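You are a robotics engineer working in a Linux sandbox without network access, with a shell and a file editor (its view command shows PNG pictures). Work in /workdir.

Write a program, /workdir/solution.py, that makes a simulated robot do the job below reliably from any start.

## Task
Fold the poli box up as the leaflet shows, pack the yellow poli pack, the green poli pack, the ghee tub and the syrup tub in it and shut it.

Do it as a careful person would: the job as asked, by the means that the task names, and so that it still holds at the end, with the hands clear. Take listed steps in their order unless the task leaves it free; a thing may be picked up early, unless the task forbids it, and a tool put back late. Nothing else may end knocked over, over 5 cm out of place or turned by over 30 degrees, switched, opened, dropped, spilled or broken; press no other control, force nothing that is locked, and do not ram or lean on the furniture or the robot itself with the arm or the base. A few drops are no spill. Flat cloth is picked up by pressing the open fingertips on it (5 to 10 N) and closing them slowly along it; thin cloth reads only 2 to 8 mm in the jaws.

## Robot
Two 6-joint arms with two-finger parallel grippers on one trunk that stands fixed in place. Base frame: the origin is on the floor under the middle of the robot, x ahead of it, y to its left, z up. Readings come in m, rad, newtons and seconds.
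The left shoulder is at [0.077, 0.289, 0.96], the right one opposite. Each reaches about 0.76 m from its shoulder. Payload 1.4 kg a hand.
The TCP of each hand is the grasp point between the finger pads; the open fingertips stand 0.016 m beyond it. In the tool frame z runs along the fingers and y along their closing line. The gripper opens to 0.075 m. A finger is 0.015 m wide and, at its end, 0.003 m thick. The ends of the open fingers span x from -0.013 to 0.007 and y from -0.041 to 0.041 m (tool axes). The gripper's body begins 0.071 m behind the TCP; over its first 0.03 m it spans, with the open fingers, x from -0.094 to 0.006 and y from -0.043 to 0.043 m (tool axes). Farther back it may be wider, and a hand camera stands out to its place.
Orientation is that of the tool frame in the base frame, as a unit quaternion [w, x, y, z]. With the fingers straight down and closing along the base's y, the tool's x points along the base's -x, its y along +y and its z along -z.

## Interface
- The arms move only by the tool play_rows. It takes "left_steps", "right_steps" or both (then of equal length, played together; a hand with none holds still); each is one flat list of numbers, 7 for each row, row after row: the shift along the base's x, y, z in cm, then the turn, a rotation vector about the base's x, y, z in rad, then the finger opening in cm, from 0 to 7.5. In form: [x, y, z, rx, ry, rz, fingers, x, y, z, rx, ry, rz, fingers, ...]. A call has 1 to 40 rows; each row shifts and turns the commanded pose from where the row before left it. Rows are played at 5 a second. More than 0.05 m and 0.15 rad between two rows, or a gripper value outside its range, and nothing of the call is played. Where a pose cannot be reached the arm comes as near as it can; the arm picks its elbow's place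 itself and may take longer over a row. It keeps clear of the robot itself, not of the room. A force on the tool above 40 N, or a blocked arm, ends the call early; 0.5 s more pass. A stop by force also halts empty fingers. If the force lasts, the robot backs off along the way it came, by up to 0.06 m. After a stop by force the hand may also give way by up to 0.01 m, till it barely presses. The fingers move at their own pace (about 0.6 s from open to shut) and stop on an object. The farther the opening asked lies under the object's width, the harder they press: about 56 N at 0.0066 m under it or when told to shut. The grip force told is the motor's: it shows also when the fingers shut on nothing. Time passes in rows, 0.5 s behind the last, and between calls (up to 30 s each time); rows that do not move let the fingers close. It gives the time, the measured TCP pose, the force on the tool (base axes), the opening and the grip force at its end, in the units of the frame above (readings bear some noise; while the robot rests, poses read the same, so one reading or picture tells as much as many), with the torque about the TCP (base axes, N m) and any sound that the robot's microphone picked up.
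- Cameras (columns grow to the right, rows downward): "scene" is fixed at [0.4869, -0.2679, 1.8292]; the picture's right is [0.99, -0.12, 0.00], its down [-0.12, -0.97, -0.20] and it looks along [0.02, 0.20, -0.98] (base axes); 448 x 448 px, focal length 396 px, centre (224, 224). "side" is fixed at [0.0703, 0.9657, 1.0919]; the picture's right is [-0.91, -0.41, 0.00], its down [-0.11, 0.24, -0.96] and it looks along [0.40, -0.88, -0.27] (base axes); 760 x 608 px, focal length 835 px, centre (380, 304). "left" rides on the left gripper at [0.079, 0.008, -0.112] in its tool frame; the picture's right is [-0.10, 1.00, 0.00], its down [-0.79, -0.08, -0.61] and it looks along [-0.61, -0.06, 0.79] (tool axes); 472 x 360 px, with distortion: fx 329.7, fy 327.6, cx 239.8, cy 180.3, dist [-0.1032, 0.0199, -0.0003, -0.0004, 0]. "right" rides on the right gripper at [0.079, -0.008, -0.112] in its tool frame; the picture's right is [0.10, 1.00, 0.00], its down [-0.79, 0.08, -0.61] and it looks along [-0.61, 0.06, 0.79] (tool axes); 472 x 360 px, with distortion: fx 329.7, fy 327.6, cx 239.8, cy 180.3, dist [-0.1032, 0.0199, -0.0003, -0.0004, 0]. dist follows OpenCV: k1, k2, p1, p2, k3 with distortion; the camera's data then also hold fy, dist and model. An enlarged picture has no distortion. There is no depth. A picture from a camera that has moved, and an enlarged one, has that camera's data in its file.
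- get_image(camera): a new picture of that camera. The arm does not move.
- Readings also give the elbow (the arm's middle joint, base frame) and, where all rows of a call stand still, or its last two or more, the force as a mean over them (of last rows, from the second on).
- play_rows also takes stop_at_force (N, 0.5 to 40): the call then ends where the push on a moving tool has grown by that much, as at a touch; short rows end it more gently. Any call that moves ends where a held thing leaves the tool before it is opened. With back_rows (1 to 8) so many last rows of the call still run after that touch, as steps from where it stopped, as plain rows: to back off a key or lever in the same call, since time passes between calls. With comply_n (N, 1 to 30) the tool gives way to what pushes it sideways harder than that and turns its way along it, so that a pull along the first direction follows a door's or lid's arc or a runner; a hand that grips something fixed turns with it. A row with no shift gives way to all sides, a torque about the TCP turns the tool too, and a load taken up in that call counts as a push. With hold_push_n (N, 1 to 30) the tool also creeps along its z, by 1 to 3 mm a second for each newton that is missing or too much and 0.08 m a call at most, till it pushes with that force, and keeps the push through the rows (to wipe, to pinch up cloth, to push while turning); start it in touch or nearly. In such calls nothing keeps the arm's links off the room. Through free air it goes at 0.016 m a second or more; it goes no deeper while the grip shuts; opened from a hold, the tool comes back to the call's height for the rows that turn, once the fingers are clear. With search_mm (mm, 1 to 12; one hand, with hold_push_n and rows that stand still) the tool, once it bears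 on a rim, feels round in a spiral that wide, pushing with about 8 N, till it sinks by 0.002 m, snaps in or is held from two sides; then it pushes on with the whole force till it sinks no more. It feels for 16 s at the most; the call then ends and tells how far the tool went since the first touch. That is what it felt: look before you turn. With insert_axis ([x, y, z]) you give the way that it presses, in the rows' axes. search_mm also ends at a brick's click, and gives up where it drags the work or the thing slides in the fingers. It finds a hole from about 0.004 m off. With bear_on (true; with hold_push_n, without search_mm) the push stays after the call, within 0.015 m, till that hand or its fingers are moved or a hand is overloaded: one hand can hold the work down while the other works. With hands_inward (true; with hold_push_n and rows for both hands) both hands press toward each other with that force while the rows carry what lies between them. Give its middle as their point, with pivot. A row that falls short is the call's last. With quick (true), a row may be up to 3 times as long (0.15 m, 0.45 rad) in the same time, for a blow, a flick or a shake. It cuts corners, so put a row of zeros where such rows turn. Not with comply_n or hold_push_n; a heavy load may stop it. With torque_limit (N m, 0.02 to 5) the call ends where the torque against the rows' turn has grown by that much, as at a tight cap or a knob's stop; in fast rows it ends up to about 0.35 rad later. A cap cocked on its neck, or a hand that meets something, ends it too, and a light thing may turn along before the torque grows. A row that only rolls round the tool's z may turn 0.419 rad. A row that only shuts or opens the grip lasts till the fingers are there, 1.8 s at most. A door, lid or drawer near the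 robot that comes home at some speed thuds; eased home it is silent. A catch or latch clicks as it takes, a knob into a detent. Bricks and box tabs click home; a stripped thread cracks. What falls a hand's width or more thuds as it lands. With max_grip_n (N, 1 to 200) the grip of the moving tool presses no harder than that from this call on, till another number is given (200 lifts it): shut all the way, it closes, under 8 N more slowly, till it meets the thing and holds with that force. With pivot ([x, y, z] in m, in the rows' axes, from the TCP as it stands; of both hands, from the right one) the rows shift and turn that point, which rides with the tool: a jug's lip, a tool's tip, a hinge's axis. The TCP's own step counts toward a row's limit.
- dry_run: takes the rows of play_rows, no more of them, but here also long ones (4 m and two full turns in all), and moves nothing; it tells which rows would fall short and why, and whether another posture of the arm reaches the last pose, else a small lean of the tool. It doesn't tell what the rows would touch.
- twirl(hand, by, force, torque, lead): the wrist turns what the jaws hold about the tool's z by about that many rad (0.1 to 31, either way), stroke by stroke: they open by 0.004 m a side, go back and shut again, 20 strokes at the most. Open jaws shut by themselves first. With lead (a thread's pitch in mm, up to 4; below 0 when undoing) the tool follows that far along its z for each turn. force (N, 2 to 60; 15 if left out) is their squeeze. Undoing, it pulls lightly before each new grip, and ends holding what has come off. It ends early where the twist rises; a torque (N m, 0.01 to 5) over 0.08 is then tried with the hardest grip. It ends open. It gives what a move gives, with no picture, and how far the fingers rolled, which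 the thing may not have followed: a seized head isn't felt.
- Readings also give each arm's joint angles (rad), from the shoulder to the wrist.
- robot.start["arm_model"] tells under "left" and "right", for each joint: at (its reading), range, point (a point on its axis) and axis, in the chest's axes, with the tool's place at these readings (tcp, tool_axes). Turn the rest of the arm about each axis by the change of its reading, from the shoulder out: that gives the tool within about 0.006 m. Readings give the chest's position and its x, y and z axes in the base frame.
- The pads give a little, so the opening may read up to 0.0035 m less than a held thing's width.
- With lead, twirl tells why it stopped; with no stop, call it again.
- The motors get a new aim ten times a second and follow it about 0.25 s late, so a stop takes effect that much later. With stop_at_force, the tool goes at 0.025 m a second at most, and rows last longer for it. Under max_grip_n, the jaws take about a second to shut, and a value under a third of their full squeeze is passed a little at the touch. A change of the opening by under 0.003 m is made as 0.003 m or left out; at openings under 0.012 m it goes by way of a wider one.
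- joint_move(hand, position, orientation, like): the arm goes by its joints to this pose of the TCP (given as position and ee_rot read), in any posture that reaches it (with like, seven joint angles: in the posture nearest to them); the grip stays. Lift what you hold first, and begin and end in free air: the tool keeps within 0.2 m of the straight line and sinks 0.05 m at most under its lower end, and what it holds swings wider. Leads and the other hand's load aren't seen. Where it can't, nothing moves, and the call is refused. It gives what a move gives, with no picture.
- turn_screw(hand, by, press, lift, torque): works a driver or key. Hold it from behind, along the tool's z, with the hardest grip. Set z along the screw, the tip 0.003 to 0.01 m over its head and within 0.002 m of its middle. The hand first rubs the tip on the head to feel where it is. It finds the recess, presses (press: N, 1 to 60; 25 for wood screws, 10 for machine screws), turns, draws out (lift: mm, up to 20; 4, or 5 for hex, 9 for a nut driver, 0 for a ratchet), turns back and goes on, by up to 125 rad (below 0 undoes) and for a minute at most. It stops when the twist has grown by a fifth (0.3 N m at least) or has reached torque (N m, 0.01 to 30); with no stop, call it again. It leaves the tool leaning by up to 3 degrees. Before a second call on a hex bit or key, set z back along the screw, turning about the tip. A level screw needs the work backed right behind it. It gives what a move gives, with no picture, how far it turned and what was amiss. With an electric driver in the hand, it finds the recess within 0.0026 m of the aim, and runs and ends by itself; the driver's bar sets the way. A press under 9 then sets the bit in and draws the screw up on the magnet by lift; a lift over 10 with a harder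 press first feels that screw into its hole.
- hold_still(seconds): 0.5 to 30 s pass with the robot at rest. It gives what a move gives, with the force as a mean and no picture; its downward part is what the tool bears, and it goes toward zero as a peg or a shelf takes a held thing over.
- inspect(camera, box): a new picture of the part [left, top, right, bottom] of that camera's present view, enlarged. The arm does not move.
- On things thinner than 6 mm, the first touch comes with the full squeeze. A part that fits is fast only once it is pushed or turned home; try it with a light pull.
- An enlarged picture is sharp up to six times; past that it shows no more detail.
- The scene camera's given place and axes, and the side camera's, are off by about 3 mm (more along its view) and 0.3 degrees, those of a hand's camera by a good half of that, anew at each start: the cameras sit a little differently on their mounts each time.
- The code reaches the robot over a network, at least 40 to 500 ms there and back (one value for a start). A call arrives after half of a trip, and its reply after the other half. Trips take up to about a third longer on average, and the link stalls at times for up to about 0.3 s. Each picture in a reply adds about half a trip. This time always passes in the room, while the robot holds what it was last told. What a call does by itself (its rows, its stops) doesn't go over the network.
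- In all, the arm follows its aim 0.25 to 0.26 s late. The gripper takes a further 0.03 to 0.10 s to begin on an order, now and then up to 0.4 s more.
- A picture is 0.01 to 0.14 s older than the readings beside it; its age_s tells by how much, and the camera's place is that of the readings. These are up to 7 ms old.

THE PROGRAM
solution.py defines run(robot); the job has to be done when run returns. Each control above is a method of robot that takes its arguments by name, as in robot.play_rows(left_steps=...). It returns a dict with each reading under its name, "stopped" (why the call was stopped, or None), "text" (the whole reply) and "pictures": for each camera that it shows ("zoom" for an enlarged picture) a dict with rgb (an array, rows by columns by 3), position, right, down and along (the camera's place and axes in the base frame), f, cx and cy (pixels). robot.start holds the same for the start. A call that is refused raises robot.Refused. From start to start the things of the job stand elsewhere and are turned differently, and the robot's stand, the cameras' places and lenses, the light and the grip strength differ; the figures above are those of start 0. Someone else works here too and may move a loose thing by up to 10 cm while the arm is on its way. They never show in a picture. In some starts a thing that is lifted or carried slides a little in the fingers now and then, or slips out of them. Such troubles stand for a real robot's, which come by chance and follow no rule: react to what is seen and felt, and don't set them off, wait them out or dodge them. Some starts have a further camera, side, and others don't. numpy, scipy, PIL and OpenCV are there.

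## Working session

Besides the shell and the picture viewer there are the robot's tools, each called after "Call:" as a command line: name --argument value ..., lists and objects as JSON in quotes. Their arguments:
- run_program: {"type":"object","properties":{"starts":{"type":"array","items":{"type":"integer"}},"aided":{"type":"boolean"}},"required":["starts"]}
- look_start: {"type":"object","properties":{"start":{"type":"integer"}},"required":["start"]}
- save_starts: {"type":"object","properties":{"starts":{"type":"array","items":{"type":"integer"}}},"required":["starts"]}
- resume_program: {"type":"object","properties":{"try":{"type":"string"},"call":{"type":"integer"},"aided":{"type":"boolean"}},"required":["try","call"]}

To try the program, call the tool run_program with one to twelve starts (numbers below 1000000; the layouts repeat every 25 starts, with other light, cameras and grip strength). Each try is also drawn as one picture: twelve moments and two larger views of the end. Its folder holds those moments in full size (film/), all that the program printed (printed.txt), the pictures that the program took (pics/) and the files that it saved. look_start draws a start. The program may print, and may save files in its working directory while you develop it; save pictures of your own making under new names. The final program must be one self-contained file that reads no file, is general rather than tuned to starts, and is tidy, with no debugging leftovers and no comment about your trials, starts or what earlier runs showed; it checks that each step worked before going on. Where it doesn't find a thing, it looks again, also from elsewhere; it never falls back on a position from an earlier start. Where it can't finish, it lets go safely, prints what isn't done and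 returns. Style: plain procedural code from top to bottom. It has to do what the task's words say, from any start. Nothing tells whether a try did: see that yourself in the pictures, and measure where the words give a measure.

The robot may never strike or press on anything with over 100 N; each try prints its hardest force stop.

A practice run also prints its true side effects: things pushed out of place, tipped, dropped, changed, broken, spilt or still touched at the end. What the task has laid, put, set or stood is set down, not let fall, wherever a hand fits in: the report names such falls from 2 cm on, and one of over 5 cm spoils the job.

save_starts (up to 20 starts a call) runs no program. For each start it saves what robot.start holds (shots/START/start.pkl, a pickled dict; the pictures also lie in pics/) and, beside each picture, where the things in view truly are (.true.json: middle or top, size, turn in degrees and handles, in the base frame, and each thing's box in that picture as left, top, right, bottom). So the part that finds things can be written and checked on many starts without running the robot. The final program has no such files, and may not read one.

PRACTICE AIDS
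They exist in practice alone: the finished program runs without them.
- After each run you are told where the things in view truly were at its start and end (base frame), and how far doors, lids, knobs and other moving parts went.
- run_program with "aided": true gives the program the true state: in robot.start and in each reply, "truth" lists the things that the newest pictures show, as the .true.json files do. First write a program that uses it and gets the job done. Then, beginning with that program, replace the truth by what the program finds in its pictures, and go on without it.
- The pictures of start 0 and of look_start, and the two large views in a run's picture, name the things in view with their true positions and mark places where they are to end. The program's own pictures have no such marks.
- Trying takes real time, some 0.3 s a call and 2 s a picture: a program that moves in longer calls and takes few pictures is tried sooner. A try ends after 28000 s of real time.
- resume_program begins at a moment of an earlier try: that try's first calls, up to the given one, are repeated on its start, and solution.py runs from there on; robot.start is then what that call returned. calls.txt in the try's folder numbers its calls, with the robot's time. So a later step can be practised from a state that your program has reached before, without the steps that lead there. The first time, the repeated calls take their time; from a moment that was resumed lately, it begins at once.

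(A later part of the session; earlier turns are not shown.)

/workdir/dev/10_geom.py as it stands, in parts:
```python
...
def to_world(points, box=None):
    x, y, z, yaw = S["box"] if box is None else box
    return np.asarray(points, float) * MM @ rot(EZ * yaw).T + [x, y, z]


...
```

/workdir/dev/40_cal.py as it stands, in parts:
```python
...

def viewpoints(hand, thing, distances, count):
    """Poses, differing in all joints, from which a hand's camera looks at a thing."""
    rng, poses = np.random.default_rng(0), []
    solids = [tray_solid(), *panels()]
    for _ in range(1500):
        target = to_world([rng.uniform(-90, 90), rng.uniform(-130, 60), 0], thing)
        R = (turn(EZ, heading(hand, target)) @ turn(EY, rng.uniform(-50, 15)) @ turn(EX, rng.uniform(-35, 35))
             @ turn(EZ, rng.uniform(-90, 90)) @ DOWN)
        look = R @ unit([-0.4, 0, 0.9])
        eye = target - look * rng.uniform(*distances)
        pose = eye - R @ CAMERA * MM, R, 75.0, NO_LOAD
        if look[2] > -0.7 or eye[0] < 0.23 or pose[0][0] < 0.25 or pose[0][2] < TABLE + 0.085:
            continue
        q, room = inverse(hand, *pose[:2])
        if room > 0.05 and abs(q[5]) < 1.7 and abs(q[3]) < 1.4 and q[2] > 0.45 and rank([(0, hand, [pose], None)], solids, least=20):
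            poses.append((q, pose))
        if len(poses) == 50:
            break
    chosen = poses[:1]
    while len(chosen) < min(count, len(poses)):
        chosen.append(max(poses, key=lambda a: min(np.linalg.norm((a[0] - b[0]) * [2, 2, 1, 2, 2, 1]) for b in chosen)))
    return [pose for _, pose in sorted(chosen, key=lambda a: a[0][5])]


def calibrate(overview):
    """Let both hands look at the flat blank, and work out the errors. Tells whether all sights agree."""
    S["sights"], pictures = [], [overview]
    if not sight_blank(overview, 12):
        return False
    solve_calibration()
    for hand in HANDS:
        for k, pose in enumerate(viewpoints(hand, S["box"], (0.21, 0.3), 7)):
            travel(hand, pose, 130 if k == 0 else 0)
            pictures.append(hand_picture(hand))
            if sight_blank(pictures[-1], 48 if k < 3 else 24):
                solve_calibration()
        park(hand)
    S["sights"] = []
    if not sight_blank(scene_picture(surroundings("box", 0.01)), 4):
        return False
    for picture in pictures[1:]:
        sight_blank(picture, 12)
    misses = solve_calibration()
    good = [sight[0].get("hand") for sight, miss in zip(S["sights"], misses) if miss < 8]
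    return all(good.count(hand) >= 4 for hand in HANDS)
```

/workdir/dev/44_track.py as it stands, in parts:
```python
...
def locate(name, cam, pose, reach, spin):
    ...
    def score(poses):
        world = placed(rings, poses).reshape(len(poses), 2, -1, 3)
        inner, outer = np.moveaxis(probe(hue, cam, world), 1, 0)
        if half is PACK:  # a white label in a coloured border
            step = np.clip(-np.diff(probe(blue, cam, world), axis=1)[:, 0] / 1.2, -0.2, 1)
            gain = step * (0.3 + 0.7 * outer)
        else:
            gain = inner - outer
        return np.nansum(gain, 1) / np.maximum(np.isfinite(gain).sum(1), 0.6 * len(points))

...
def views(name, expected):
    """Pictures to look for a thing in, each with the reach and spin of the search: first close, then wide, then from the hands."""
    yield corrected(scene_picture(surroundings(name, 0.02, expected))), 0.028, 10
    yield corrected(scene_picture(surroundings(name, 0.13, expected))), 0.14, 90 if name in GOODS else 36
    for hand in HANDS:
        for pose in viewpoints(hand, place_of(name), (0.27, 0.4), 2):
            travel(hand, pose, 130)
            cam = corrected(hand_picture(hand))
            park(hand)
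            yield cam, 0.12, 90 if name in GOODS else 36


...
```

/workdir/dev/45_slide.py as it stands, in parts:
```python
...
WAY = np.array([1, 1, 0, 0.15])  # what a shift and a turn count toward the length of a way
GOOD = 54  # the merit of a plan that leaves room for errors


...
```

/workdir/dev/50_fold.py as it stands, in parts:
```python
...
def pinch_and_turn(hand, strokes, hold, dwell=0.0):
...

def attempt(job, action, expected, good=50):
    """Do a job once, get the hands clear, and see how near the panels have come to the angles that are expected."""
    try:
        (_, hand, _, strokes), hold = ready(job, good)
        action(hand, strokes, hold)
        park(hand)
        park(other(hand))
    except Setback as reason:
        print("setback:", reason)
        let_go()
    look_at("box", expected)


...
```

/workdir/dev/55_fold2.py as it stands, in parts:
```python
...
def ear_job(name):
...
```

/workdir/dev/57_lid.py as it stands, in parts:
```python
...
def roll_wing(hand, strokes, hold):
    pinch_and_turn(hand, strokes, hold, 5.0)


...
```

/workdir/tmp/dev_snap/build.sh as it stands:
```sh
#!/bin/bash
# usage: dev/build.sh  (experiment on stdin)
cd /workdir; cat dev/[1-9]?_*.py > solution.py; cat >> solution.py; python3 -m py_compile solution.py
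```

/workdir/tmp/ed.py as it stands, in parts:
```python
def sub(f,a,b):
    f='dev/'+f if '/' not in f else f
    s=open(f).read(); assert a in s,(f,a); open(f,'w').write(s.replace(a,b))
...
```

```bash
cd /workdir; cat dev/52_pry.py dev/55_fold2.py dev/57_lid.py
```

```text
def ears_of(side):
    return [name for name in PANELS if PANELS[name][0] == side]


def pry_poses(name, y, upright):
    """One fingertip bears on the base by the crease, while the other is squeezed against the side's edge and takes it up."""
    _, point, axis, _ = PANELS[name]
    out = np.cross(EZ, axis)
    side = np.sign(upright[:, 1] @ out)

    def pose(angle, off=0.0, up=0.0, load=1.0, spread=0.0):
        tip = on_panel(name, [139.6 * out[0], y, 0], angle) + out * off
        span = tip - [point[0] - 7 * out[0], y, CARD + angle / 28]
        axes, opening = turn(axis, np.degrees(np.arctan2(span[2], span @ out))) @ upright, np.linalg.norm(span)
        outer = turn(axis, angle) @ (EZ * min(angle / 13, 1) * TORQUE * 186 / 48 - out * 12) * (off == 0) - EZ * spread
        net = -(EZ * 20 + out * 4.5 * (off == 0)) * load
        return tool(tip - span + EZ * up, axes, opening, pad_corner(axes, -side, opening), net, np.cross(span * MM, outer))

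    down = [pose(0, 6, up=12, load=0), pose(0, 6, load=0), pose(0, 6, spread=5)]
    lift = [pose(0, spread=5)] * 4 + [pose(0, spread=1)] + [pose(a) for a in np.linspace(3, 27, 9)]
    return down, lift, [pose(27, 6, load=0.8), pose(20, 10, up=6, load=0)]


def pry_job(name):
    works = []
    for y in (-55, 0, 55):
        for flip in (-1, 1):
            for lean in (-30, -15, 0, 15, 30):
                down, lift, away = strokes = pry_poses(name, y, turn(EX, lean) @ facing(EX, flip))
                works += [(abs(lean) / 2 + abs(y) / 30, hand, [down[0], lift[0], lift[-1], away[-1]], strokes) for hand in HANDS]
    return works, panels((name, *ears_of(name)))


def side_stroke(name, y, upright):
    """A pad goes under the edge of a side that stands off the table, takes it right over and lets it back."""
    _, point, axis, _ = PANELS[name]
    out, rest = np.cross(EZ, axis), S["angles"][name]
    side = np.sign(upright[:, 1] @ out)

    def pose(angle, under, share=0.0, push=0.0, off=0.0, down=0.0):
        wedge, opening = np.interp(angle, (35, 110), (15, -12)), np.interp(angle, (95, 140), (75, 30))
        axes, M = turn(axis, -wedge) @ upright, turn(axis, angle)
        past = np.clip((angle + wedge - 85) / 10, 0, 1)
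        tip = on_panel(name, [139.6 * out[0], y, 0], angle) - under * (turn(axis, max(angle, 90 - wedge)) @ out) + off * out
        torque = share * TORQUE * 186 * np.interp(angle, (40, 70, 135, 150), (1, 0.8, 0.9, 1.6))
        return tool(tip, axes, opening, pad_corner(axes, side, opening), M @ (EZ * torque / (48 - under * past) - out * push) - EZ * down)

    gap = min(49.5 * np.sin(np.radians(rest)), 15.0)
    stroke = [pose(rest, -12, off=11), pose(rest, gap, off=10, down=3 * (gap < 15)),
              pose(rest, gap, 0, 2, down=2 * (gap < 15)), pose(rest + 3, gap, 0.2, 4 * (gap < 15))]
    stroke += [pose(a, np.interp(a, (50, 85), (gap, 15)), min(1.0, (a - rest) / (rest / 0.62 + 13 - rest)), np.interp(a, (25, 55), (4, 2.5)))
               for a in np.linspace(rest + 13, OVERFOLD + 6, 12)]
    return stroke + [pose(a, 15, (a - 90) / 85, 1) for a in (135, 115, 95)] + [pose(85, 4, off=12)]


def side_job(name):
    sign = np.sign(PANELS[name][1][0])
    works = []
    for y in (-70, -35, 0, 35, 70):
        for flip in (-1, 1):
            for lean in (-30, -15, 0, 15, 30):
                stroke = side_stroke(name, y, turn(EX, lean) @ facing(EX, flip))
                works += [(abs(lean) / 3 + abs(y) / 30, hand, [stroke[k] for k in (1, 4, 7, 10, 13, 15)], stroke) for hand in HANDS]
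    places = [(max(0, -sign * x - 20) / 5 + abs(y) / 40, x, y) for x in sign * np.array([-55, -35, -15]) for y in (-85, -55, -20, 20, 55, 85)]
    solids = panels() + panels(**{name: 120}) + panels(**{name: OVERFOLD})
    return works, panels((name, *ears_of(name))), holds_at(places, 15, (sign * 5, 0, 0)), solids


def pry(hand, strokes, hold):
    down, lift, away = strokes
    travel(hand, down[0], 70, "box")
    move(hand, *down[1:], step=6)
    play({hand: [(p, R, 0.0, load) for p, R, _, load in lift]}, max_grip_n=14)
    S["aim"][hand] = (*S["aim"][hand][:2], gap(hand), S["aim"][hand][3])
    move(hand, *away, step=10, max_grip_n=200)


def lift_side(hand, stroke, hold):
    take_hold(hold)
    travel(hand, stroke[0], 60)
    work(hand, stroke[1:16], hold)
    S["reply"] = S["robot"].hold_still(seconds=3)
    work(hand, stroke[16:], hold, 8)


def fold_sides():
    for name in handiest(SIDES, 77, side_job):
        if S["angles"][name] < 12:
            S["angles"][name] = 0.0
            attempt(lambda: pry_job(name), pry, {})
            S["angles"][name] = 7.0
        attempt(lambda: side_job(name), lift_side, {name: 87.0, **dict.fromkeys(ears_of(name), -15.0)}, 42)


def pinching(name, tip, way, flip, opening=0.0, back=0.0, **angles):
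    """The pose that has a panel between the fingers; they point `way` degrees from the flat blank's X."""
    R, t = panel_frames({**S["angles"], **angles})[name]
    z = turn(EZ, way) @ EX
    axes = np.array([cross(flip * EZ, z), flip * EZ, z]).T
    return tool(R @ ([*tip, CARD / 2] - back * z) + t, R @ axes, opening)


def ear_stroke(name, flip, lean, end):
    """The fingers take the ear from above and turn it about its crease, while the side leans out a little."""
    sx, sy = np.sign(PANELS[name][3][0])
    side, rest = PANELS[name][0], S["angles"][name]
    tip = sx * 121, sy * (93.3 + (42 if flip * sx * sy < 0 else 33))

    def pose(angle, opening=0.0, back=0.0):
        return pinching(name, tip, 90 + sx * 90 + lean, flip, opening, back, **{name: angle, side: 88})

    last = springs_back_to(end)
    return ([pose(rest, 40, 35), pose(rest, 40), pose(rest)], [pose(a) for a in np.linspace(rest, end, 13)[1:]],
            [pose(a) for a in np.linspace(end, last, 7)[1:]], [pose(last, 30), pose(last, 30, 35)])


def flat_places():
    """Where the blank may be held against a level push."""
    places = [(0, x, y) for x in (-50, 0, 50) for y in (-55, 0, 55)]
    return places + [(1, x, y) for x in (-60, 0, 60) for y in (-180, -125, 125, 190, 260)]


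def ear_job(name):
    works = []
    for end in (158, 100):
        if springs_back_to(end) > S["angles"][name] + 35 or end > 150:
            for flip in (-1, 1):
                for lean in (-15, 0, 15):
                    come, fold, _, go = strokes = ear_stroke(name, flip, lean, end)
                    keys = come[:2] + fold[1::2] + go[1:]
                    works += [(abs(lean) / 3 + (end < 150) * 12, hand, keys, strokes) for hand in HANDS]
    solids = panels() + panels(**{name: 60}) + panels(**{name: 120})
    return works, panels((name, PANELS[name][0])), holds_at(flat_places(), 8), solids


def fold_ears():
    for name in handiest(EARS, 80, ear_job):
        attempt(lambda: ear_job(name), pinch_and_turn, {name: 84.0})


def exerting(pose, point, force, moment=(0, 0, 0)):
    """The pose with a force at a point and a moment, given in the box frame."""
    B = box_axes()
    return (*pose[:3], np.r_[B @ force, cross(to_world(point) - pose[0], B @ force) + B @ moment])


def tilt_stroke(name, y, lean, flip, end):
    """The fingers take a side and tip the box on its back or its front, so that the table folds the wall there."""
    sx, sy = np.sign(PANELS[name][1][0]), np.sign(end)

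    def pose(tilt, opening=0.0, back=0.0, share=0.0):
        held = pinching(name, (sx * 113, sy * y), 90 + sx * (90 - sy * lean), flip, opening, back, base=tilt)
        return exerting(held, (0, sy * 96.5, 0), -EZ * (3.5 - sy) * share, -EX * 0.3 * sy * share)

    return ([pose(0, 30, 50), pose(0, 30), pose(0)], [pose(a, share=1) for a in np.linspace(0, end, 11)[1:]],
            [pose(a, share=max(0.0, a / end * 2 - 1)) for a in np.linspace(end, 0, 11)[1:]], [pose(0, 30), pose(0, 30, 50)])


def tilt_job(wall, end):
    works = []
    for name in SIDES:
        for y in (-10, 25, 45, 65):
            for flip in (-1, 1):
                for lean in (0, 12, 24, 35, 46, 58):
                    come, fold, back, go = strokes = tilt_stroke(name, y, lean, flip, end)
                    keys = come[:2] + fold[1::2] + back[4:5] + go
                    works += [(abs(lean - abs(end) / 2) / 8, hand, keys, strokes) for hand in HANDS]
    rest = {wall: springs_back_to(abs(end) - 5)}
    states = [{}, {}] + [{"base": a, wall: abs(a)} for a in np.r_[np.linspace(0, end, 6)[1:], end / 2]] + [rest, rest]
    return works, sweeping(states, SIDES), None, [], *states[2::2]


def wall_end(x, front, top, inner):
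    """A point on the free edge of the inner wall, the wall's normal and the way out along it."""
    R, t = panel_frames({**S["angles"], "front wall": front, "wall top": top, "inner wall": inner})["inner wall"]
    return R @ [x, -198, 0] + t, R[:, 2], -R[:, 1]


def wall_roll_stroke(x, upright):
    """The inner finger takes the wall up and rolls it over, while the outer one comes down behind it and backs it up."""
    need = TORQUE * 180
    front, top, inner = (S["angles"][name] for name in ("front wall", "wall top", "inner wall"))

    def pose(front, top, inner, lever=np.inf, push=0.0, off=0.0):
        total = front + top + inner
        axes = turn(EX, np.interp(total, (190, 255), (15, 0))) @ upright
        end, normal, out = wall_end(x, front, top, inner)
        margin = min(np.interp(total, (150, 190), (19, 11)), end[2] - 3)
        tip = end - margin * (out if total > 90 else EZ) - 1.5 * (normal if total > 90 else EY) - EY * off
        opening = max(0.0, (tip[1] + 96.5 + np.interp(total, (190, 230), (5, 0))) / abs(axes[1, 1]))
        force = normal * need / (lever - margin * (total > 90)) - out * push - EZ * np.interp(total, (205, 240), (0, 9))
        at = pad_corner(axes, np.sign(upright[1, 1]), opening + 3) - EZ * 1.5
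        backing = max(0.0, (1.25 * need + np.cross(tip - [x, -96.5, 1.5], force)[0]) / 45) * (total > 190)
        pose = tool(tip, axes, opening, at, force)
        return (*pose[:3], pose[3] + tool(tip, axes, opening, at + axes.T @ ([x, -98, 46] - tip), EY * backing)[3])

    stroke = [pose(front, top, inner, off=14), pose(front, top, inner, push=2.5)]
    stroke += [pose(a, top + 7, inner + 6, 100, np.interp(a, (20, 60), (3, 1))) for a in np.linspace(front + 13, 90, 6)]
    stroke += [pose(90, a, inner + 11, 59, 2) for a in np.linspace(top + 15, 90, 6)]
    return stroke + [pose(90, 90, a, 46.5) for a in np.linspace(inner + 24, 76, 6)]


def wall_job():
    works = []
    for x in (-20, 0, 20):
        for flip in (-1, 1):
            for lean in (-35, -22, -10, 0, 10, 22, 35):
                poses = wall_roll_stroke(x, turn(EY, lean) @ facing(EY, flip))
                works += [(abs(lean) / 3 + abs(x) / 20, hand, [poses[0], *poses[4::3]], poses) for hand in HANDS]
    places = [(abs(x) / 30 + max(0, y - 30) / 8, x, y) for x in (-50, -25, 0, 25, 50) for y in (10, 35, 55, 70)]
    return works, panels((*FRONT, "left front ear", "right front ear")), holds_at(places, 14, (0, -5, 0)), panels()


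def seat_job():
    works = []
    for flip in (-1, 1):
        for lean in (-30, -15, 0, 15, 30):
            axes = turn(EX, lean) @ facing(EX, flip)
            poses = [tool((0, -92, z + abs(lean) / 12), axes, 70, force=-EZ * force) for z, force in ((72, 0), (52, 0), (51, 24))]
            works += [(abs(lean) / 2, hand, poses, poses) for hand in HANDS]
    return works, panels(FRONT)


def roll_wall(hand, stroke, hold):
    take_hold(hold)
    travel(hand, stroke[0], 70)
    work(hand, stroke[1:], hold)
    p, R, _, load = stroke[-1]
    play({hand: [(p, R, 0.0, load)] * 7}, max_grip_n=40)
    if not 6 < gap(hand) < 12:
        raise Setback("the front wall has not closed")
    move(hand, (p, R, 30.0, NO_LOAD), rows=4, max_grip_n=200)


def seat_tabs(hand, poses, hold):
    travel(hand, poses[0], 80, "box")
    move(hand, *poses[1:], *poses[1::-1], step=5)


def fold_front():
    for _ in range(7):
        if sum(S["angles"][name] for name in FRONT) < 12:
            attempt(lambda: tilt_job("front wall", -55), pinch_and_turn, {"front wall": 20.0})
        elif not wall_closed(S["angles"]):
            attempt(wall_job, roll_wall, dict.fromkeys(FRONT, 90.0))
        else:
            attempt(seat_job, seat_tabs, dict.fromkeys(FRONT, 90.0))
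            if S["clicks"] >= 2:
                return
    raise Trouble("the front wall's tabs are not home")


def lid_state(total):
    """How the back wall and the lid share a push that brings the lid to this angle from the table."""
    wall, lid = S["angles"]["back wall"], S["angles"]["lid"]
    first = min(1.0, (total - wall - lid) / (90 - wall + 11 + 0.6 * lid))
    return {"back wall": wall + (90 - wall) * first, "lid": total - wall - (90 - wall) * first}


def on_lid(x, length, state):
    """A point on the outside of the lid, so far from its crease, and the way in which it is pushed shut."""
    R, t = panel_frames({**S["angles"], **state})["lid"]
    return R @ [x, 144.6 + length, 0] + t, R[:, 2]


def lid_stroke(x, axes, totals):
    """The shut fingers take the lid by its end and push it over."""
    def pose(total, share, off=0.0):
        length = np.interp(total, (90, 150), (195, 120)) if total > 90 else 223
        point, normal = on_lid(x, length, lid_state(total))
        tip = point + axes[:, 2] * 28 * (total <= 90) + EY * (5 + off)
        return tool(tip, axes, 0, force=normal * share * TORQUE * 180 / length)

    rest = S["angles"]["back wall"] + S["angles"]["lid"]
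    return [pose(totals[0], 0, 25)] + [pose(a, 0.8) for a in totals[1:]], [pose(a, 0.3) for a in totals[-2:3:-1]] + [pose(65, 0, 30)]


def lid_job(end=130):
    totals = np.linspace(S["angles"]["back wall"] + S["angles"]["lid"], end, 9)
    works = []
    for x in (-50, 0, 50):
        for roll in range(0, 360, 45):
            for lean in (-30, 0, 30):
                for tilt in (0, 20):
                    strokes = lid_stroke(x, turn(EX, -tilt) @ turn(EY, lean) @ turn(EZ, roll) @ DOWN, totals)
                    works += [(abs(lean) / 6 + abs(x) / 25 + tilt / 10, hand, strokes[0], strokes) for hand in HANDS]
    states = [lid_state(a) for a in totals]
    places = [(abs(x) / 30, x, y) for x in (-40, 0, 40) for y in (-50, -30, -10)]
    return works, sweeping(states, ("lid", "lid flap")), holds_at(places, 12), sweeping(states), *states[::2]


def roll_stroke(name, tip, way, flip, end, yielding={}):
    """The fingers take a panel and turn it about its crease; the panels that bear it give way to the angles given."""
    rest, last = S["angles"][name], springs_back_to(end)

    def state(angle, share):
        return {name: angle, **{k: S["angles"][k] + (v - S["angles"][k]) * share for k, v in yielding.items()}}

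    def pose(angle, share=0.0, opening=0.0, back=0.0):
        return pinching(name, tip, way, flip, opening, back, **state(angle, share))

    fold, back = np.linspace((rest, 0), (end, 1), 13)[1:], np.linspace((end, 1), (last, 0), 7)[1:]
    strokes = ([pose(rest, 0, 45, 40), pose(rest, 0, 45), pose(rest)], [pose(*a) for a in fold], [pose(*a) for a in back],
               [pose(last, 0, 25), pose(last, 0, 25, 40)])
    return strokes, strokes[0][:2] + strokes[1][1::2] + strokes[3][1:], [state(*a) for a in [(rest, 0)] * 2 + [*fold[1::2], (last, 0)]]


def base_places():
    return [(0, x, y) for x in (-50, 0, 50) for y in (-55, -20, 20)]


def wing_job(name, end=164):
    sx, works = np.sign(PANELS[name][1][0]), []
    for lean in (6, 12, 18):
        strokes, keys, states = roll_stroke(name, (sx * 119, 294), -90 - sx * lean, -sx, end)
        works += [(abs(lean - 12) / 3, hand, keys, strokes) for hand in HANDS]
    return works, sweeping(states, (name, "lid"), ("lid flap",)), holds_at(base_places(), 10), sweeping(states), *states[::3]


def flap_job(end=95):
    works = []
    for x in (-40, 0, 40):
        for flip in (-1, 1):
            for lean in (-30, -15, 0, 15, 30):
                strokes, keys, states = roll_stroke("lid flap", (x, 344), lean - 90, flip, end, {"back wall": S["angles"]["back wall"] - 15})
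                works += [(abs(lean) / 6 + abs(x) / 25, hand, keys, strokes) for hand in HANDS]
    return works, sweeping(states, ("lid flap", "lid")), holds_at(base_places(), 10), sweeping(states), *states[::3]


def push_lid(hand, strokes, hold):
    push, back = strokes
    take_hold(hold)
    travel(hand, push[0], 110)
    work(hand, push[1:] + back, hold, 10)


def roll_wing(hand, strokes, hold):
    pinch_and_turn(hand, strokes, hold, 5.0)


def fold_lid():
    for name in handiest(["back wall"], 14, None):
        attempt(lambda: tilt_job(name, 70), pinch_and_turn, {name: 22.0, "lid": 0.0})
    for name in handiest(["back wall"], 32, None):
        attempt(lid_job, push_lid, {name: 40.0, "lid": 16.0}, 42)
    for name in handiest(WINGS, 89, wing_job):
        attempt(lambda: wing_job(name), roll_wing, {name: 93.0, "lid flap": -7.0})
    for name in handiest(["lid flap"], 43, None):
        attempt(flap_job, pinch_and_turn, {name: 50.0})
```

```bash
cd /workdir; cat dev/60_pack.py dev/65_shut.py dev/70_run.py dev/90_dbg.py; cat tmp/ideal.py tmp/allideal.sh
```

```text
# ---------------------------------------------------------------- packing

GRIP_HEIGHT = 10.0  # of the fingertips above the bottom of what they hold
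TILTS = (-25, -14, 0, 14, 28)


def pick_options(name, hands=HANDS):
    half, options = GOODS[name][0], []
    for tilt in TILTS:
        for yaw, sway in [(y, s) for y in (0, 180) for s in (-9, 0, 9)] if half is PACK else [(y, 0) for y in range(0, 360, 30)]:
            axes = turn(EZ, yaw) @ turn(EX, sway) @ turn(EY, tilt) @ DOWN
            grip = on_thing(S["goods"][name], EZ * GRIP_HEIGHT, axes, 2 * half[1] + 20)
            options += [(abs(tilt) / 4 + abs(sway), hand, [raised(grip, 95), grip], tilt) for hand in hands]
    return options


def goal(name, quarter):
    """Where a thing is to lie, with the rows in the box turned by so many right angles."""
    return np.r_[to_world(turn(EZ, 90 * quarter) @ [*GOODS[name][1], CARD]), S["box"][3] + quarter * np.pi / 2]


def place_options(name, quarters, hands=HANDS, tilts=TILTS):
    half, options = GOODS[name][0], []
    for tilt in tilts:
        for quarter in quarters:
            for yaw in (0, 180) if half is PACK else (90, 270):
                axes = turn(EZ, yaw) @ turn(EY, max(tilt, -18)) @ DOWN
                grip = on_thing(goal(name, quarter), EZ * GRIP_HEIGHT, axes, 2 * half[1] + 7)
                options += [(0, hand, [raised(grip, 95), grip], (tilt, quarter)) for hand in hands]
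    return options


def others(name):
    return [solid(pose, GOODS[k][0]) for k, pose in S["goods"].items() if k != name]


def pack_plan(name):
    """The merit of the best way to take a thing and lay it in the box, and the two options."""
    picks, places = rank(pick_options(name), panels() + others(name), enough=10), rank(place_options(name, S["quarters"]), panels(), enough=4)
    pairs = [(a[0] + b[0], a[1], b[1]) for a in picks for b in places if a[1][1] == b[1][1] and a[1][3] == b[1][3][0]]
    return max(pairs, key=lambda pair: pair[0], default=(-np.inf, None, None))


def bring_together(names):
    """Slide the box and the tray to where one hand can take the things of these names from the one to the other."""
    def picking(trays, hand):
        merits = np.array([rough_merits(pick_options(k, [hand]), S["tray"], trays, [], others(k), 10) if carrier(k) == "tray"
                           else np.zeros(len(trays)) for k in names])
        return merits[0] + np.maximum(merits[1:], -12).sum(0) / 2

    boxes, box_ways, box_route = ways("box")
    trays, tray_ways, _ = ways("tray", np.full(PLAN[3:], 900.0))
    boxes, box_ways, trays, tray_ways = boxes[::3], box_ways[::3], trays[::3], tray_ways[::3]
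    boxes, box_ways = np.vstack([S["box"], boxes]), np.r_[0, box_ways + 0.15]
    low = shape_of("box")
    best = (-np.inf, None, None)
    for hand in HANDS:
        placing = np.max([np.min([rough_merits(place_options(k, [quarter], [hand], (-14, 0)), S["box"], boxes, [], panels(), 4)
                                  for k in names], 0) for quarter in S["quarters"]], 0) * 2 - 15 * box_ways
        taking = picking(trays, hand) - 15 * tray_ways
        chosen = spread(trays, taking, 250)
        for k in spread(boxes, placing, 250) if len(chosen) else []:
            points = to_world(low[low[:, 2] < 70], boxes[k])[:, None] - trays[chosen, :3]
            c, s = np.cos(trays[chosen, 3]), np.sin(trays[chosen, 3])
            gaps = np.maximum(np.abs(points[..., 0] * c + points[..., 1] * s) / MM - TRAY[0],
                              np.abs(points[..., 1] * c - points[..., 0] * s) / MM - TRAY[1]).min(0)
            total = np.where(gaps > 16, placing[k] + taking[chosen] + np.minimum(gaps, 40) / 8, -np.inf)
            best = max(best, (total.max(), boxes[k], hand), key=lambda entry: entry[0])
    if best[1] is None:
        raise Setback("no hand can reach both the box and the " + names[0])
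    slide("box", box_route(best[1]))
    trays, lengths, route = ways("tray")
    start, best, merits = S["tray"], (pack_plan(names[0])[0], S["tray"]), picking(trays, best[2]) - 15 * lengths
    for k in spread(trays, merits, 25):
        shift("tray", trays[k])
        merit = pack_plan(names[0])[0]
        shift("tray", start)
        if merit > best[0] + 2:
            best = merit, trays[k]
        if best[0] > 2:
            break
    slide("tray", route(best[1]))


def pack_one(name, pick, place):
    hand, start = pick[1], S["goods"][name]
    travel(hand, pick[2][0])
    if not measure(name, corrected(hand_picture(hand)), 0.016, 8):
        raise Setback("the " + name + " is not where it was")
    above, grip = (carried(pose, start, S["goods"][name]) for pose in pick[2])
    move(hand, above, grip, step=8)
    play({hand: [(*grip[:2], 0.0, NO_LOAD)] * 7}, max_grip_n=12)
    move(hand, (*above[:2], 0.0, NO_LOAD), step=10, carrying=True)
    if abs(gap(hand) - 2 * GOODS[name][0][1]) > 6:
        raise Setback("the " + name + " is not in the hand")
    above, grip = place[2]
    travel(hand, (*above[:2], 0.0, NO_LOAD), 100, carrying=True)
    S["goods"][name], S["quarters"] = goal(name, place[3][1]), [place[3][1]]
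    move(hand, (*grip[:2], 0.0, NO_LOAD), step=6, carrying=True)
    play({hand: [grip] * 3}, max_grip_n=200)
    move(hand, above, step=8)
    park(hand)


def in_place(name):
    off = S["goods"][name] - goal(name, S["quarters"][0])
    return np.linalg.norm(off[:2]) < 0.016 and (GOODS[name][0] is TUB or abs(np.sin(off[3])) < 0.2)


def pack_goods():
    for name in GOODS:
        for _ in range(5):
            try:
                look_at(name)
                if pack_plan(name)[0] < 0:
                    bring_together([k for k in GOODS if k not in S["packed"]])
                    look_at(name)
                _, pick, place = pack_plan(name)
                if pick:
                    pack_one(name, pick, place)
            except Setback as reason:
                print("setback:", reason)
                let_go()
                look_at("tray")
            look_at("box")
            look_at(name)
            if in_place(name):
                break
        if carrier(name) != "box":
            raise Trouble("the " + name + " is not packed")
        S["packed"].append(name)


# ---------------------------------------------------------------- shutting

def shut_stroke(x, flip, lean, side):
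    """The open fingers straddle the lid's end: the rear one draws the lid down, the front one tucks the flap in."""
    rest = S["angles"]["back wall"] + S["angles"]["lid"]

    def pose(total, length, pitch, off=0.0, down=0.0, tuck=0.0):
        point, normal = on_lid(x, length, lid_state(total))
        axes = turn(EX, pitch) @ turn(EY, side) @ facing(EY, flip)
        tip = point - normal * (off + 1.5)
        held = tool(tip, axes, 75, (0, flip * 39, TIP), normal * down)
        return (*held[:3], held[3] + exerting(held, tip - 78 * flip * axes[:, 1], np.cross(EX, -normal) * -tuck)[3])

    draw = []
    for total in np.linspace(rest, 160, 8):
        pitch = np.interp(total, (rest, 160), (lean, -2))
        overhang = np.radians(max(0.0, pitch + 90 - total))
        draw.append(pose(total, np.interp(total, (110, 160), (183 - 24 * np.cos(overhang), 150)), pitch, 24 * np.sin(overhang), 0.5))
    start = (draw[0][0] + box_axes()[:, 1] * 0.035, *draw[0][1:])
    tuck = [pose(160, 129, -2, down=2), pose(160, 116, 0, down=2, tuck=7), pose(160, 104, 2, down=2, tuck=11), pose(165, 104, 7, down=2, tuck=11),
            pose(170, 104, 12, down=2, tuck=11)]
    press = [pose(171, 112, 10, down=3), pose(171, 132, 2, down=4), pose(176, 132, 0, down=6), pose(180, 132, 0, down=8)]
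    return [start] + draw, tuck, press


def backing_options():
    options = []
    for x in (-30, 0, 30):
        for lean in (0, 8, 16):
            for side in (-25, 0, 25):
                for roll in (-30, 0, 30, 150, 180, 210):
                    axes = turn(EX, -lean) @ turn(EY, side) @ turn(EZ, roll) @ DOWN
                    pose = tool((x, 103, 38), axes, 0, force=-EY * 10)
                    options += [(max(0, lean - 8) + abs(side) / 8 + (roll % 180 > 0), hand, [pose], (0, 1, 3)) for hand in HANDS]
    return options


def shut_job():
    works = []
    for x in (-30, 0, 30):
        for flip in (-1, 1):
            for lean in (0, 18, 35):
                for side in (-20, 0, 20):
                    draw, tuck, press = strokes = shut_stroke(x, flip, lean, side)
                    works += [(lean / 6 + abs(side) / 2 + abs(x) / 15, hand, [draw[0], draw[3], draw[5], *tuck[::2], press[-1]], strokes) for hand in HANDS]
    rest = S["angles"]["back wall"] + S["angles"]["lid"]
    return works, [], backing_options, [], *[lid_state(a) for a in np.linspace(rest, 180, 5)]


def shut_lid(hand, strokes, hold):
    draw, tuck, press = strokes
    backing, rest = (*hold[2][0][:3], NO_LOAD), dict(S["angles"])
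    behind = (backing[0] + box_axes()[:, 1] * 0.02, *backing[1:])
    travel(hand, draw[0], 200, "box")
    move(hand, *draw[1:], step=10)
    S["angles"].update(lid_state(160))
    travel(other(hand), behind, 110)
    S["angles"] = rest
    move(other(hand), backing, step=5)
    work(hand, tuck + press, hold)
    move(hand, (*press[-1][:3], NO_LOAD), raised(press[-1], 110), step=6)
    move(other(hand), backing, behind, step=5)


def shut_box():
    for _ in range(4):
        attempt(shut_job, shut_lid, {"back wall": 89.0, "lid": 92.0, "lid flap": 87.0}, 44)
        if S["angles"]["back wall"] + S["angles"]["lid"] > 170:
            return
    raise Trouble("the lid does not stay shut")


def tray_home():
    """Put the tray back where it stood; if the box is in the way, slide that off first."""
    def off(poses):
        return np.linalg.norm((poses - S["home"]) * WAY, axis=-1)

    for _ in range(4):
        if off(S["tray"]) < 0.018:
            return
        try:
            trays, _, route = ways("tray")
            if off(trays).min() > 0.025:
                boxes, lengths, route = ways("box")
                lane = distances(fill([footprint(S["tray"] + (S["home"] - S["tray"]) * s, TRAY) for s in np.linspace(0, 1, 9)]))
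                room = np.minimum(lane[cells(placed(shape_of("box"), boxes))].min(1), 25)
                slide("box", route(boxes[(room - 30 * lengths).argmax()]))
            else:
                slide("tray", route(S["home"]))
        except Setback as reason:
            print("setback:", reason)
            let_go()
            look_at("box")
            look_at("tray")
    if off(S["tray"]) > 0.04:
        raise Trouble("the tray is not back in its place")


# ---------------------------------------------------------------- the job

def survey():
    """Find the blank, the tray, the goods and what else is on the table, and calibrate the arms and cameras."""
    first = camera_of(S["robot"].start["pictures"]["scene"])
    cams = [dict(first, hidden=robot_mask(first))]
    S["flat edges"], S["edges"] = flat_edges(), box_edges()
    retract()
    for _ in range(4):
        S["scene"] = scene_picture()
        cams.append(S["scene"])
        S["box"] = find_blank(corrected(S["scene"]), TABLE)[0]
        read_room(cams)
        try:
            if calibrate(scene_picture(surroundings("box", 0.01))):
                break
        except Setback as reason:
            print("setback:", reason)
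            let_go()
        cams = []
    else:
        raise Trouble("the flat blank cannot be measured")
    read_room([corrected(cam) for cam in cams])
    look_at("tray")
    S["home"] = S["tray"]
    cam = corrected(scene_picture(surroundings("tray", 0.01)))
    for name in GOODS:
        S["goods"][name] = S["tray"] + [0, 0, 0.004, 0]
        if not measure(name, cam, 0.13, 90):
            look_at(name)


STEPS = {"look round": survey, "fold up the sides": fold_sides, "fold in the ears": fold_ears, "lock the front wall": fold_front,
         "fold the lid": fold_lid, "pack the goods": pack_goods, "shut the box": shut_box}


def run(robot):
    begin(robot)
    left = list(STEPS)
    try:
        while left:
            STEPS[left[0]]()
            left.pop(0)
    except (Trouble, Setback, robot.Refused) as reason:
        print("Stopped, as", reason, "- not done:", ", ".join(left))
    try:
        let_go()
        if "home" in S:
            tray_home()
    except (Trouble, Setback, robot.Refused) as reason:
        print("Not tidied up:", reason)


import pickle, time, zlib, sys, traceback
np.set_printoptions(precision=1, suppress=True, linewidth=200)
DBG = dict(q=None, truth=[], T={}, n=0, t0=time.time(), keep=True)
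class Counter:
    def __init__(s, r, n=0): s.r = r; s.n = n; s.start = getattr(r, "start", None); s.Refused = getattr(r, "Refused", None)
    def __getattr__(s, k):
        def f(**kw):
            s.n += 1
            s.last = getattr(s.r, k)(**kw)
            odd = [l for l in s.last['text'].split('\n') if l and not l.startswith(('left_', 'right_', 'chest', 't:', 'left joints', 'right joints'))]
            if odd and k in ('play_rows', 'hold_still', 'joint_move'):
                print('   >>', s.n, '/'.join(f.name for f in traceback.extract_stack()[-3:-7:-1]), [l[:150] for l in odd])
            if s.last.get('pictures'): DBG['truth'] = s.last.get('truth', [])
            return s.last
        return f
def slim(): return {k: v for k, v in S.items() if k != 'robot'}
def save(tag):
    if DBG['keep']: open(f'state_{S["robot"].n}.pkz', 'wb').write(zlib.compress(pickle.dumps((slim(), S['robot'].n)), 1))
    print('@%d %s t=%.0f real=%.0f' % (S['robot'].n, tag, S['reply'].get('t', 0), time.time() - DBG['t0']))
def unz(path): return pickle.loads(zlib.decompress(open(path, 'rb').read()))
def load(robot, path):
    d, n = unz(path); S.update(d); S['robot'] = Counter(robot, n); S['edges'] = box_edges()
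AB = lambda n: ''.join(w[0] for w in n.split()).upper()
def ang(A=None): return ' '.join('%s=%.0f' % (AB(k), v) for k, v in (A or S['angles']).items() if abs(v) > .5)
def desc(o):
    if o is None: return None
    p, R = o[2][min(1, len(o[2]) - 1)][:2]; q = inverse(o[1], p, R)[0]
    return '%s c%.0f %s t%d r%d' % (o[1][0], o[0], to_box(p + R[:, 2] * .016).round().astype(int).tolist(), np.degrees(np.arccos(-R[2, 2])), np.degrees(q[5]))
def lag(h):
    p, R = true_pose(h)[:2]; a = S['aim'][h]; B = box_axes()
    return 'lag %s F %s' % (((p + R[:, 2] * .016 - a[0] - a[1][:, 2] * .016) @ B / MM).round().astype(int), (felt(h)[:3] @ B).round().astype(int))
def bx(b): return np.round(b * [1000, 1000, 0, 57.3])[[0, 1, 3]].astype(int).tolist()
def side(at=(0, 0, 40), size=0.3):
    if 'side' not in S['robot'].start['pictures'] and 'side' not in S: return
    c = camera_of(S.setdefault('side', S['robot'].start['pictures'].get('side'))); P = to_world(at); u = project(c, P); s = size / 2 * c['f'] / ((P - c['position']) @ c['axes'][:, 2])
    H, W = c['rgb'].shape[:2]; s = min(s, H / 2 - 1); u = np.clip(u, s, [W - s, H - s])
    return S['robot'].inspect(camera='side', box=[int(u[0] - s), int(u[1] - s), int(u[0] + s), int(u[1] + s)])
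def wrap(name):
    def deco(f):
        old = globals()[name]
        def g(*a, **k): return f(old, *a, **k)
        g.__name__ = name; globals()[name] = g
    return deco
@wrap('track_box')
def _(f, *a): DBG['q'] = f(*a); return DBG['q']
@wrap('locate')
def _(f, *a): r = f(*a); DBG['q'] = r[1]; return r
@wrap('fit_blank')
def _(f, *a): r = f(*a); print('%.2f' % r[2], end=' '); return r
@wrap('solve_calibration')
def _(f):
    r = f()
    if len(r) > 9: DBG['miss'] = np.round(r).astype(int).tolist()
    return r
@wrap('calibrate')
def _(f, *a): r = f(*a); print('\ncal', r, DBG.get('miss'), bx(S['box']), 'z %.1f' % (S['box'][2] * 1000)); return r
@wrap('measure')
def _(f, name, cam, reach, spin, expected={}):
    start, A = place_of(name).copy(), dict(S['angles']); small = {k: pickle.loads(pickle.dumps(S[k])) for k in ('box', 'angles', 'goods', 'tray', 'paper', 'room', 'cal', 'feet', 'packed')}
    t = time.process_time(); ok = f(name, cam, reach, spin, expected); T = DBG['truth']; p = place_of(name)
    if DBG['keep']: open(f'm_{S["robot"].n}_{AB(name)}.pkz', 'wb').write(zlib.compress(pickle.dumps((small, name, cam, reach, spin, expected, T)), 1))
    s = '    see %s #%d%s%s q%.2f %s d%s' % (AB(name) if name in GOODS else name, S['robot'].n, ' ' + cam['hand'] if 'hand' in cam else '', ' WIDE' * (reach > .1), DBG['q'], '' if ok else 'NO', bx(p - start))
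    own = [t for t in T if t['name'] == ('poli box' if name == 'box' else 'poli pack' if 'pack' in name else name)]
    if own:
        t = min(own, key=lambda t: np.linalg.norm(t['centre'][:2] - p[:2])); e = p - np.r_[t['centre'], np.radians(t['yaw'])]
        e[3] = (e[3] + np.pi / 2) % np.pi - np.pi / 2; s += ' err%s' % bx(e) + (' tilt%d' % t['tilt'] if t.get('tilt') else '')
    if name == 'box':
        now = {t['name'][9:]: t['now'] for t in T if 'now' in t}
        s += ' ' + ' '.join('%s=%.0f%s' % (AB(k), v, '(%.0f)' % now[k] if k in now else '') for k, v in S['angles'].items() if k in expected or abs(v - A[k]) > 3 or abs(v - now.get(k, v)) > 4)
    print(s); return ok
@wrap('ready')
def _(f, *a): t = time.process_time(); w, h = f(*a); print('  ready', bx(S['box']), 'merit %.0f' % DBG['m'], desc(w), desc(h), 'cpu %.0f' % (time.process_time() - t)); return w, h
@wrap('plan')
def _(f, *a): r = f(*a); DBG['m'] = r[0]; return r
@wrap('attempt')
def _(f, job, action, expected, *a): print(action.__name__, ang(expected) if expected else ''); f(job, action, expected, *a); save('done')
@wrap('slide')
def _(f, name, path): print('  slide', name, bx(S[name]), '->', None if path is None else bx(path[-1])); f(name, path)
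@wrap('pack_one')
def _(f, name, pick, place): print('pack', name, desc(pick), desc(place), pick[3], place[3]); f(name, pick, place)
for _k, _f in list(STEPS.items()):
    def _g(_f=_f, _k=_k): print('==', _k); globals()[_f.__name__](); save('stage ' + _k)
    STEPS[_k] = _g
_run = run
@wrap('move')
def _(f, hand, *a, **k):
    if DBG['keep'] and sys._getframe(2).f_code.co_name == 'drag' and len(a) > 2 and a[0][3].any():
        f(hand, *a[:-2], **k); print('      drag', lag(hand)); a = a[-2:]
    f(hand, *a, **k)
@wrap('work')
def _(f, hand, *a): f(hand, *a); print('      work', lag(hand)) if 'sent' in S and DBG['keep'] else 0
def run(robot):
    sys.stdout = open('log.txt', 'w', buffering=1)
    try: _run(Counter(robot))
    except Exception: traceback.print_exc(file=sys.stdout)
    print('END', S['robot'].n, 'real %.0f' % (time.time() - DBG['t0']), ang())
def resume(robot, path, first, last=None):
    sys.stdout = open('log.txt', 'w', buffering=1)
    load(robot, path); names = list(STEPS)
    try:
        for k in names[first:last]: STEPS[k]()
        if last is None: let_go(); tray_home()
    except Exception: traceback.print_exc(file=sys.stdout)
    print('END', S['robot'].n, ang())
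import pickle,sys,glob,json,time,os
os.chdir('/workdir'); sys.path.insert(0,'tmp')
src=open('tmp/env.py').read()
if os.environ.get('SNAP'): src=src.replace("'dev/","'tmp/snap/")
exec(src)
import traceback
DBG['keep']=False
def save(tag): pass
def look_at(name,expected={}): S['angles'].update({k:(54 if k in EARS and DBG.get('half') and v>0 else v) for k,v in expected.items()} if not DBG.pop('failed',0) else {}); DBG['half']=0
def make_sure(name): pass
def measure(*a): return True
def hand_picture(h): return None
def corrected(c): return c
@wrap('let_go')
def _(f): DBG['failed']=1; f()
@wrap('pinch_and_turn')
def _(f,hand,strokes,hold,dwell=0.):
    DBG['half']=np.linalg.norm(sum(rotvec(b[1]@a[1].T) for a,b in zip(strokes[1],strokes[1][1:])))<np.radians(125) and DBG.get('ear0'); f(hand,strokes,hold,dwell)
@wrap('ear_job')
def _(f,name): DBG['ear0']=S['angles'][name]<20; return f(name)
def setup_ideal(i):
    f=Fake(i); begin(f); S['box']=true_box(i); c=camera_of(f.start['pictures']['scene']); c['hidden']=robot_mask(c); cams=[c]
    S['paper']['scene']=None
    g=sorted(glob.glob(f'runs/053_start{i}/state_cal.pkl'))
    if g:
        d=pickle.load(open(g[-1],'rb'))[0]
        if 'first' in d: cams.append(d['scene'])
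    read_room(cams); T=things(i)
    pk=[t for t in T if t['name']=='poli pack']; tb=[t for t in T if 'tub' in t['name']]
    S['home']=S['tray'].copy()
    if len(pk)==2 and len(tb)==2:
        pk.sort(key=lambda a:-np.linalg.norm(np.array(a['centre'])-np.mean([t['centre'] for t in tb],0)))
        for n,t in zip(list(GOODS)[:2]+[t['name'] for t in tb],pk+tb): S['goods'][n]=np.r_[t['centre'][:2],.744,np.radians(t['yaw'])]
    else:
        print('goods guessed'); sg=1 if (rot(EZ*S['tray'][3])@EX)[0]>0 else -1
        for n,(x,y) in zip(GOODS,((85,0),(0,0),(-82,45),(-82,-45))): S['goods'][n]=np.r_[to_world((sg*x,y,4),S['tray']),S['tray'][3]+np.pi/2]
    for h in HANDS: S['aim'][h]=pose_at(h,PARKED,75.)
    class R:
        def hold_still(s,**k): return S['reply']
    S['robot']=R(); S['unsure']=set(); S['clicks']=2; S['rows']=0
def play(paths,carrying=False,**o):
    S['rows']+=max(map(len,paths.values()))
    B={}
    for h,path in paths.items():
        p,R,op,load=(a[0] for a in stacked([path])); q,room=inverse(h,p,R); B[h]=balls(h,q,op); fn=traceback.extract_stack()[-2:-6:-1]
        where='/'.join(f.name for f in fn)
        if room.min()<0.005: print('   !! reach',h,where,int(room.argmin()),len(path),np.degrees(q[room.argmin()]).round())
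        for n,sol in {'shelf':SHELF,**S['room']}.items():
            d=distance(B[h],sol).min()/MM
            if d<-2: print('   !! hit',n,h,where,round(d))
        S['aim'][h]=path[-1]
    for h in HANDS: B.setdefault(h,standing(h)[0])
    n=max(len(b) for b in B.values()); a,b=(B[h][np.minimum(np.arange(n),len(B[h])-1)][:,BIG_BALLS] for h in HANDS)
    d=(np.linalg.norm(a[:,:,None]-b[:,None],axis=-1)-RADII[BIG_BALLS][:,None]-RADII[BIG_BALLS]).min()/MM
    if d<-2: print('   !! arms',where,round(d))
def gap(h):
    n=traceback.extract_stack()[-2].name
    return {'roll_wall':8.5,'pack_one':44,'pry':55,'robot_mask':75}.get(n,2.)
_rp=read_pose
def read_pose(h): return S['sent'][h] if h in S['sent'] else _rp(h)
def dump_state(i,tag): pickle.dump({k:v for k,v in S.items() if k not in('robot','reply')},open(f'tmp/ideal/{i}_{tag}.pkl','wb'))
STAGES=['fold_sides','fold_ears','fold_front','fold_lid','pack_goods','shut_box','tray_home']
def go(i,first=0,last=7):
    setup_ideal(i)
    if first: S.update(pickle.load(open(f'tmp/ideal/{i}_{first}.pkl','rb')))
    print('=== layout',i,bx(S['box']),bx(S['tray']))
    for k in range(first,last):
        t=time.time()
        try: globals()[STAGES[k]]()
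        except Trouble as e: print('TROUBLE',e); dump_state(i,'x'); return
        print('--',STAGES[k],'%.0fs'%(time.time()-t),'rows',S['rows'],flush=True); dump_state(i,k+1)
    print('DONE',i)
if __name__=='__main__' and len(sys.argv)>3:
    for i in sys.argv[3:]:
        sys.stdout=open(f'tmp/ideal/{i}.txt','w',buffering=1)
        try: go(int(i),int(sys.argv[1]),int(sys.argv[2]))
        except Exception: traceback.print_exc(file=sys.stdout)
#!/bin/bash
# usage: allideal.sh FIRST LAST layouts...
cd /workdir; export OMP_NUM_THREADS=1 SNAP=1; a=$1; b=$2; shift 2
rm -rf tmp/snap; mkdir tmp/snap; cp dev/[1-9]?_*.py tmp/snap/
printf '%s\n' "$@" | xargs -P ${P:-2} -I{} nice python3 tmp/ideal.py $a $b {} >/dev/null 2>&1
```

```bash
cd /workdir; cat tmp/ed.py; cat tmp/env.py; cat > tmp/e1.py <<'E'
exec(open('tmp/ed.py').read())
sub('dev/55_fold2.py','attempt(lambda: ear_job(name), pinch_and_turn, {name: 84.0})','attempt(lambda: ear_job(name), roll_and_hold, {name: 86.0})')
sub('dev/57_lid.py','''def roll_wing(hand, strokes, hold):
    pinch_and_turn(hand, strokes, hold, 5.0)


''','')
sub('dev/57_lid.py','roll_wing','roll_and_hold')
sub('dev/50_fold.py','def attempt(job','''def roll_and_hold(hand, strokes, hold):
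    """A crease that is held folded for a while springs back less."""
    pinch_and_turn(hand, strokes, hold, 5.0)


def attempt(job''')
sub('dev/44_track.py','(0.3 + 0.7 * outer)','(0.15 + 0.85 * outer)')
sub('dev/45_slide.py','GOOD = 54  # the merit of a plan that leaves room for errors\n','')
E
sed -n 1,20p tmp/ed.py >/dev/null; echo; cat tmp/m.py
```

```text
def sub(f,a,b):
    f='dev/'+f if '/' not in f else f
    s=open(f).read(); assert a in s,(f,a); open(f,'w').write(s.replace(a,b))
def block(f,start,end,new):
    f='dev/'+f if '/' not in f else f
    s=open(f).read(); i=s.index(start); j=s.index(end,i+1) if end else len(s); open(f,'w').write(s[:i]+new+s[j:])
import pickle,sys,glob,json,time,os
os.chdir('/workdir'); sys.path.insert(0,'tmp')
for f in sorted(glob.glob('dev/[1-9]?_*.py')): exec(compile(open(f).read(),f,'exec'))
class Fake:
    def __init__(s,i): s.start=pickle.load(open(f'shots/{i}/start.pkl','rb'))
def things(i): return json.load(open(glob.glob(f'shots/{i}/pics/*scene.true.json')[0]))['things']
def true_box(i):
    b=[t for t in things(i) if t['name']=='poli box'][0]; return np.array([*b['centre'][:2],.74,np.radians(b['yaw'])])

exec(open('/workdir/tmp/env.py').read()); exec(open('/workdir/tmp/vis.py').read())
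DBG['keep']=False
def mload(f):
    small,name,cam,reach,spin,expected,T=unz(f); S.update(small); S['edges']=box_edges(); S['flat edges']=flat_edges(); DBG['truth']=T
    class R: n=int(os.path.basename(f).split('_')[1])
    S['robot']=R(); return name,cam,reach,spin,expected
if __name__=='__main__' and len(sys.argv)>1:
    ims=[]
    for f in sys.argv[1:]:
        a=mload(f); t=time.time(); measure(*a); print('      %.1fs'%(time.time()-t),ang()); ims.append(overlay(a[1],896 if len(sys.argv)==2 else 600 if len(sys.argv)<6 else 500,f[5:]))
    grid(ims,min(len(ims),2 if len(ims)<5 else 3))
```

```bash
cd /workdir; cat >> tmp/e1.py <<'E'
sub('40_cal.py','def viewpoints(hand, thing, distances, count):','def viewpoints(hand, thing, distances, count, scatter):')
sub('40_cal.py','to_world([rng.uniform(-90, 90), rng.uniform(-130, 60), 0], thing)','to_world(rng.uniform([-90, -130, 0], [90, 60, 0]) * scatter, thing)')
sub('40_cal.py','(0.21, 0.3), 7)','(0.21, 0.3), 7, 1.0)')
sub('44_track.py','(0.27, 0.4), 2)','(0.27, 0.4), 2, 0.3)')
E
python3 tmp/e1.py; grep -n "roll_and_hold" dev/*.py; ls runs/078_start7/ | head -50; dev/build.sh </dev/null; python3 -c "import solution"
```

```text
dev/50_fold.py:93:def roll_and_hold(hand, strokes, hold):
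dev/55_fold2.py:46:        attempt(lambda: ear_job(name), roll_and_hold, {name: 86.0})
dev/57_lid.py:93:        attempt(lambda: wing_job(name), roll_and_hold, {name: 93.0, "lid flap": -7.0})
calls.txt
film
film.png
log.txt
m_109_B.pkz
m_117_B.pkz
m_127_B.pkz
m_138_B.pkz
m_150_B.pkz
m_164_B.pkz
m_178_B.pkz
m_192_B.pkz
m_206_B.pkz
m_216_B.pkz
m_230_B.pkz
m_240_B.pkz
m_254_B.pkz
m_264_B.pkz
m_274_B.pkz
m_286_B.pkz
m_292_B.pkz
m_302_B.pkz
m_313_B.pkz
m_323_B.pkz
m_334_B.pkz
m_335_B.pkz
m_338_B.pkz
m_339_B.pkz
m_346_B.pkz
m_362_B.pkz
m_378_B.pkz
m_37_T.pkz
m_38_GPP.pkz
m_38_GT.pkz
m_38_ST.pkz
m_38_YPP.pkz
m_394_B.pkz
m_409_B.pkz
m_420_B.pkz
m_435_B.pkz
m_449_B.pkz
m_463_B.pkz
m_477_B.pkz
m_47_B.pkz
m_491_B.pkz
m_505_B.pkz
m_519_B.pkz
m_56_B.pkz
m_65_B.pkz
m_74_B.pkz
```

```bash
cd /workdir; (P=1 nohup tmp/allideal.sh 0 7 3 5 6 9 15 17 18 19 >/dev/null 2>&1 &)
```

```text
(no output)
```

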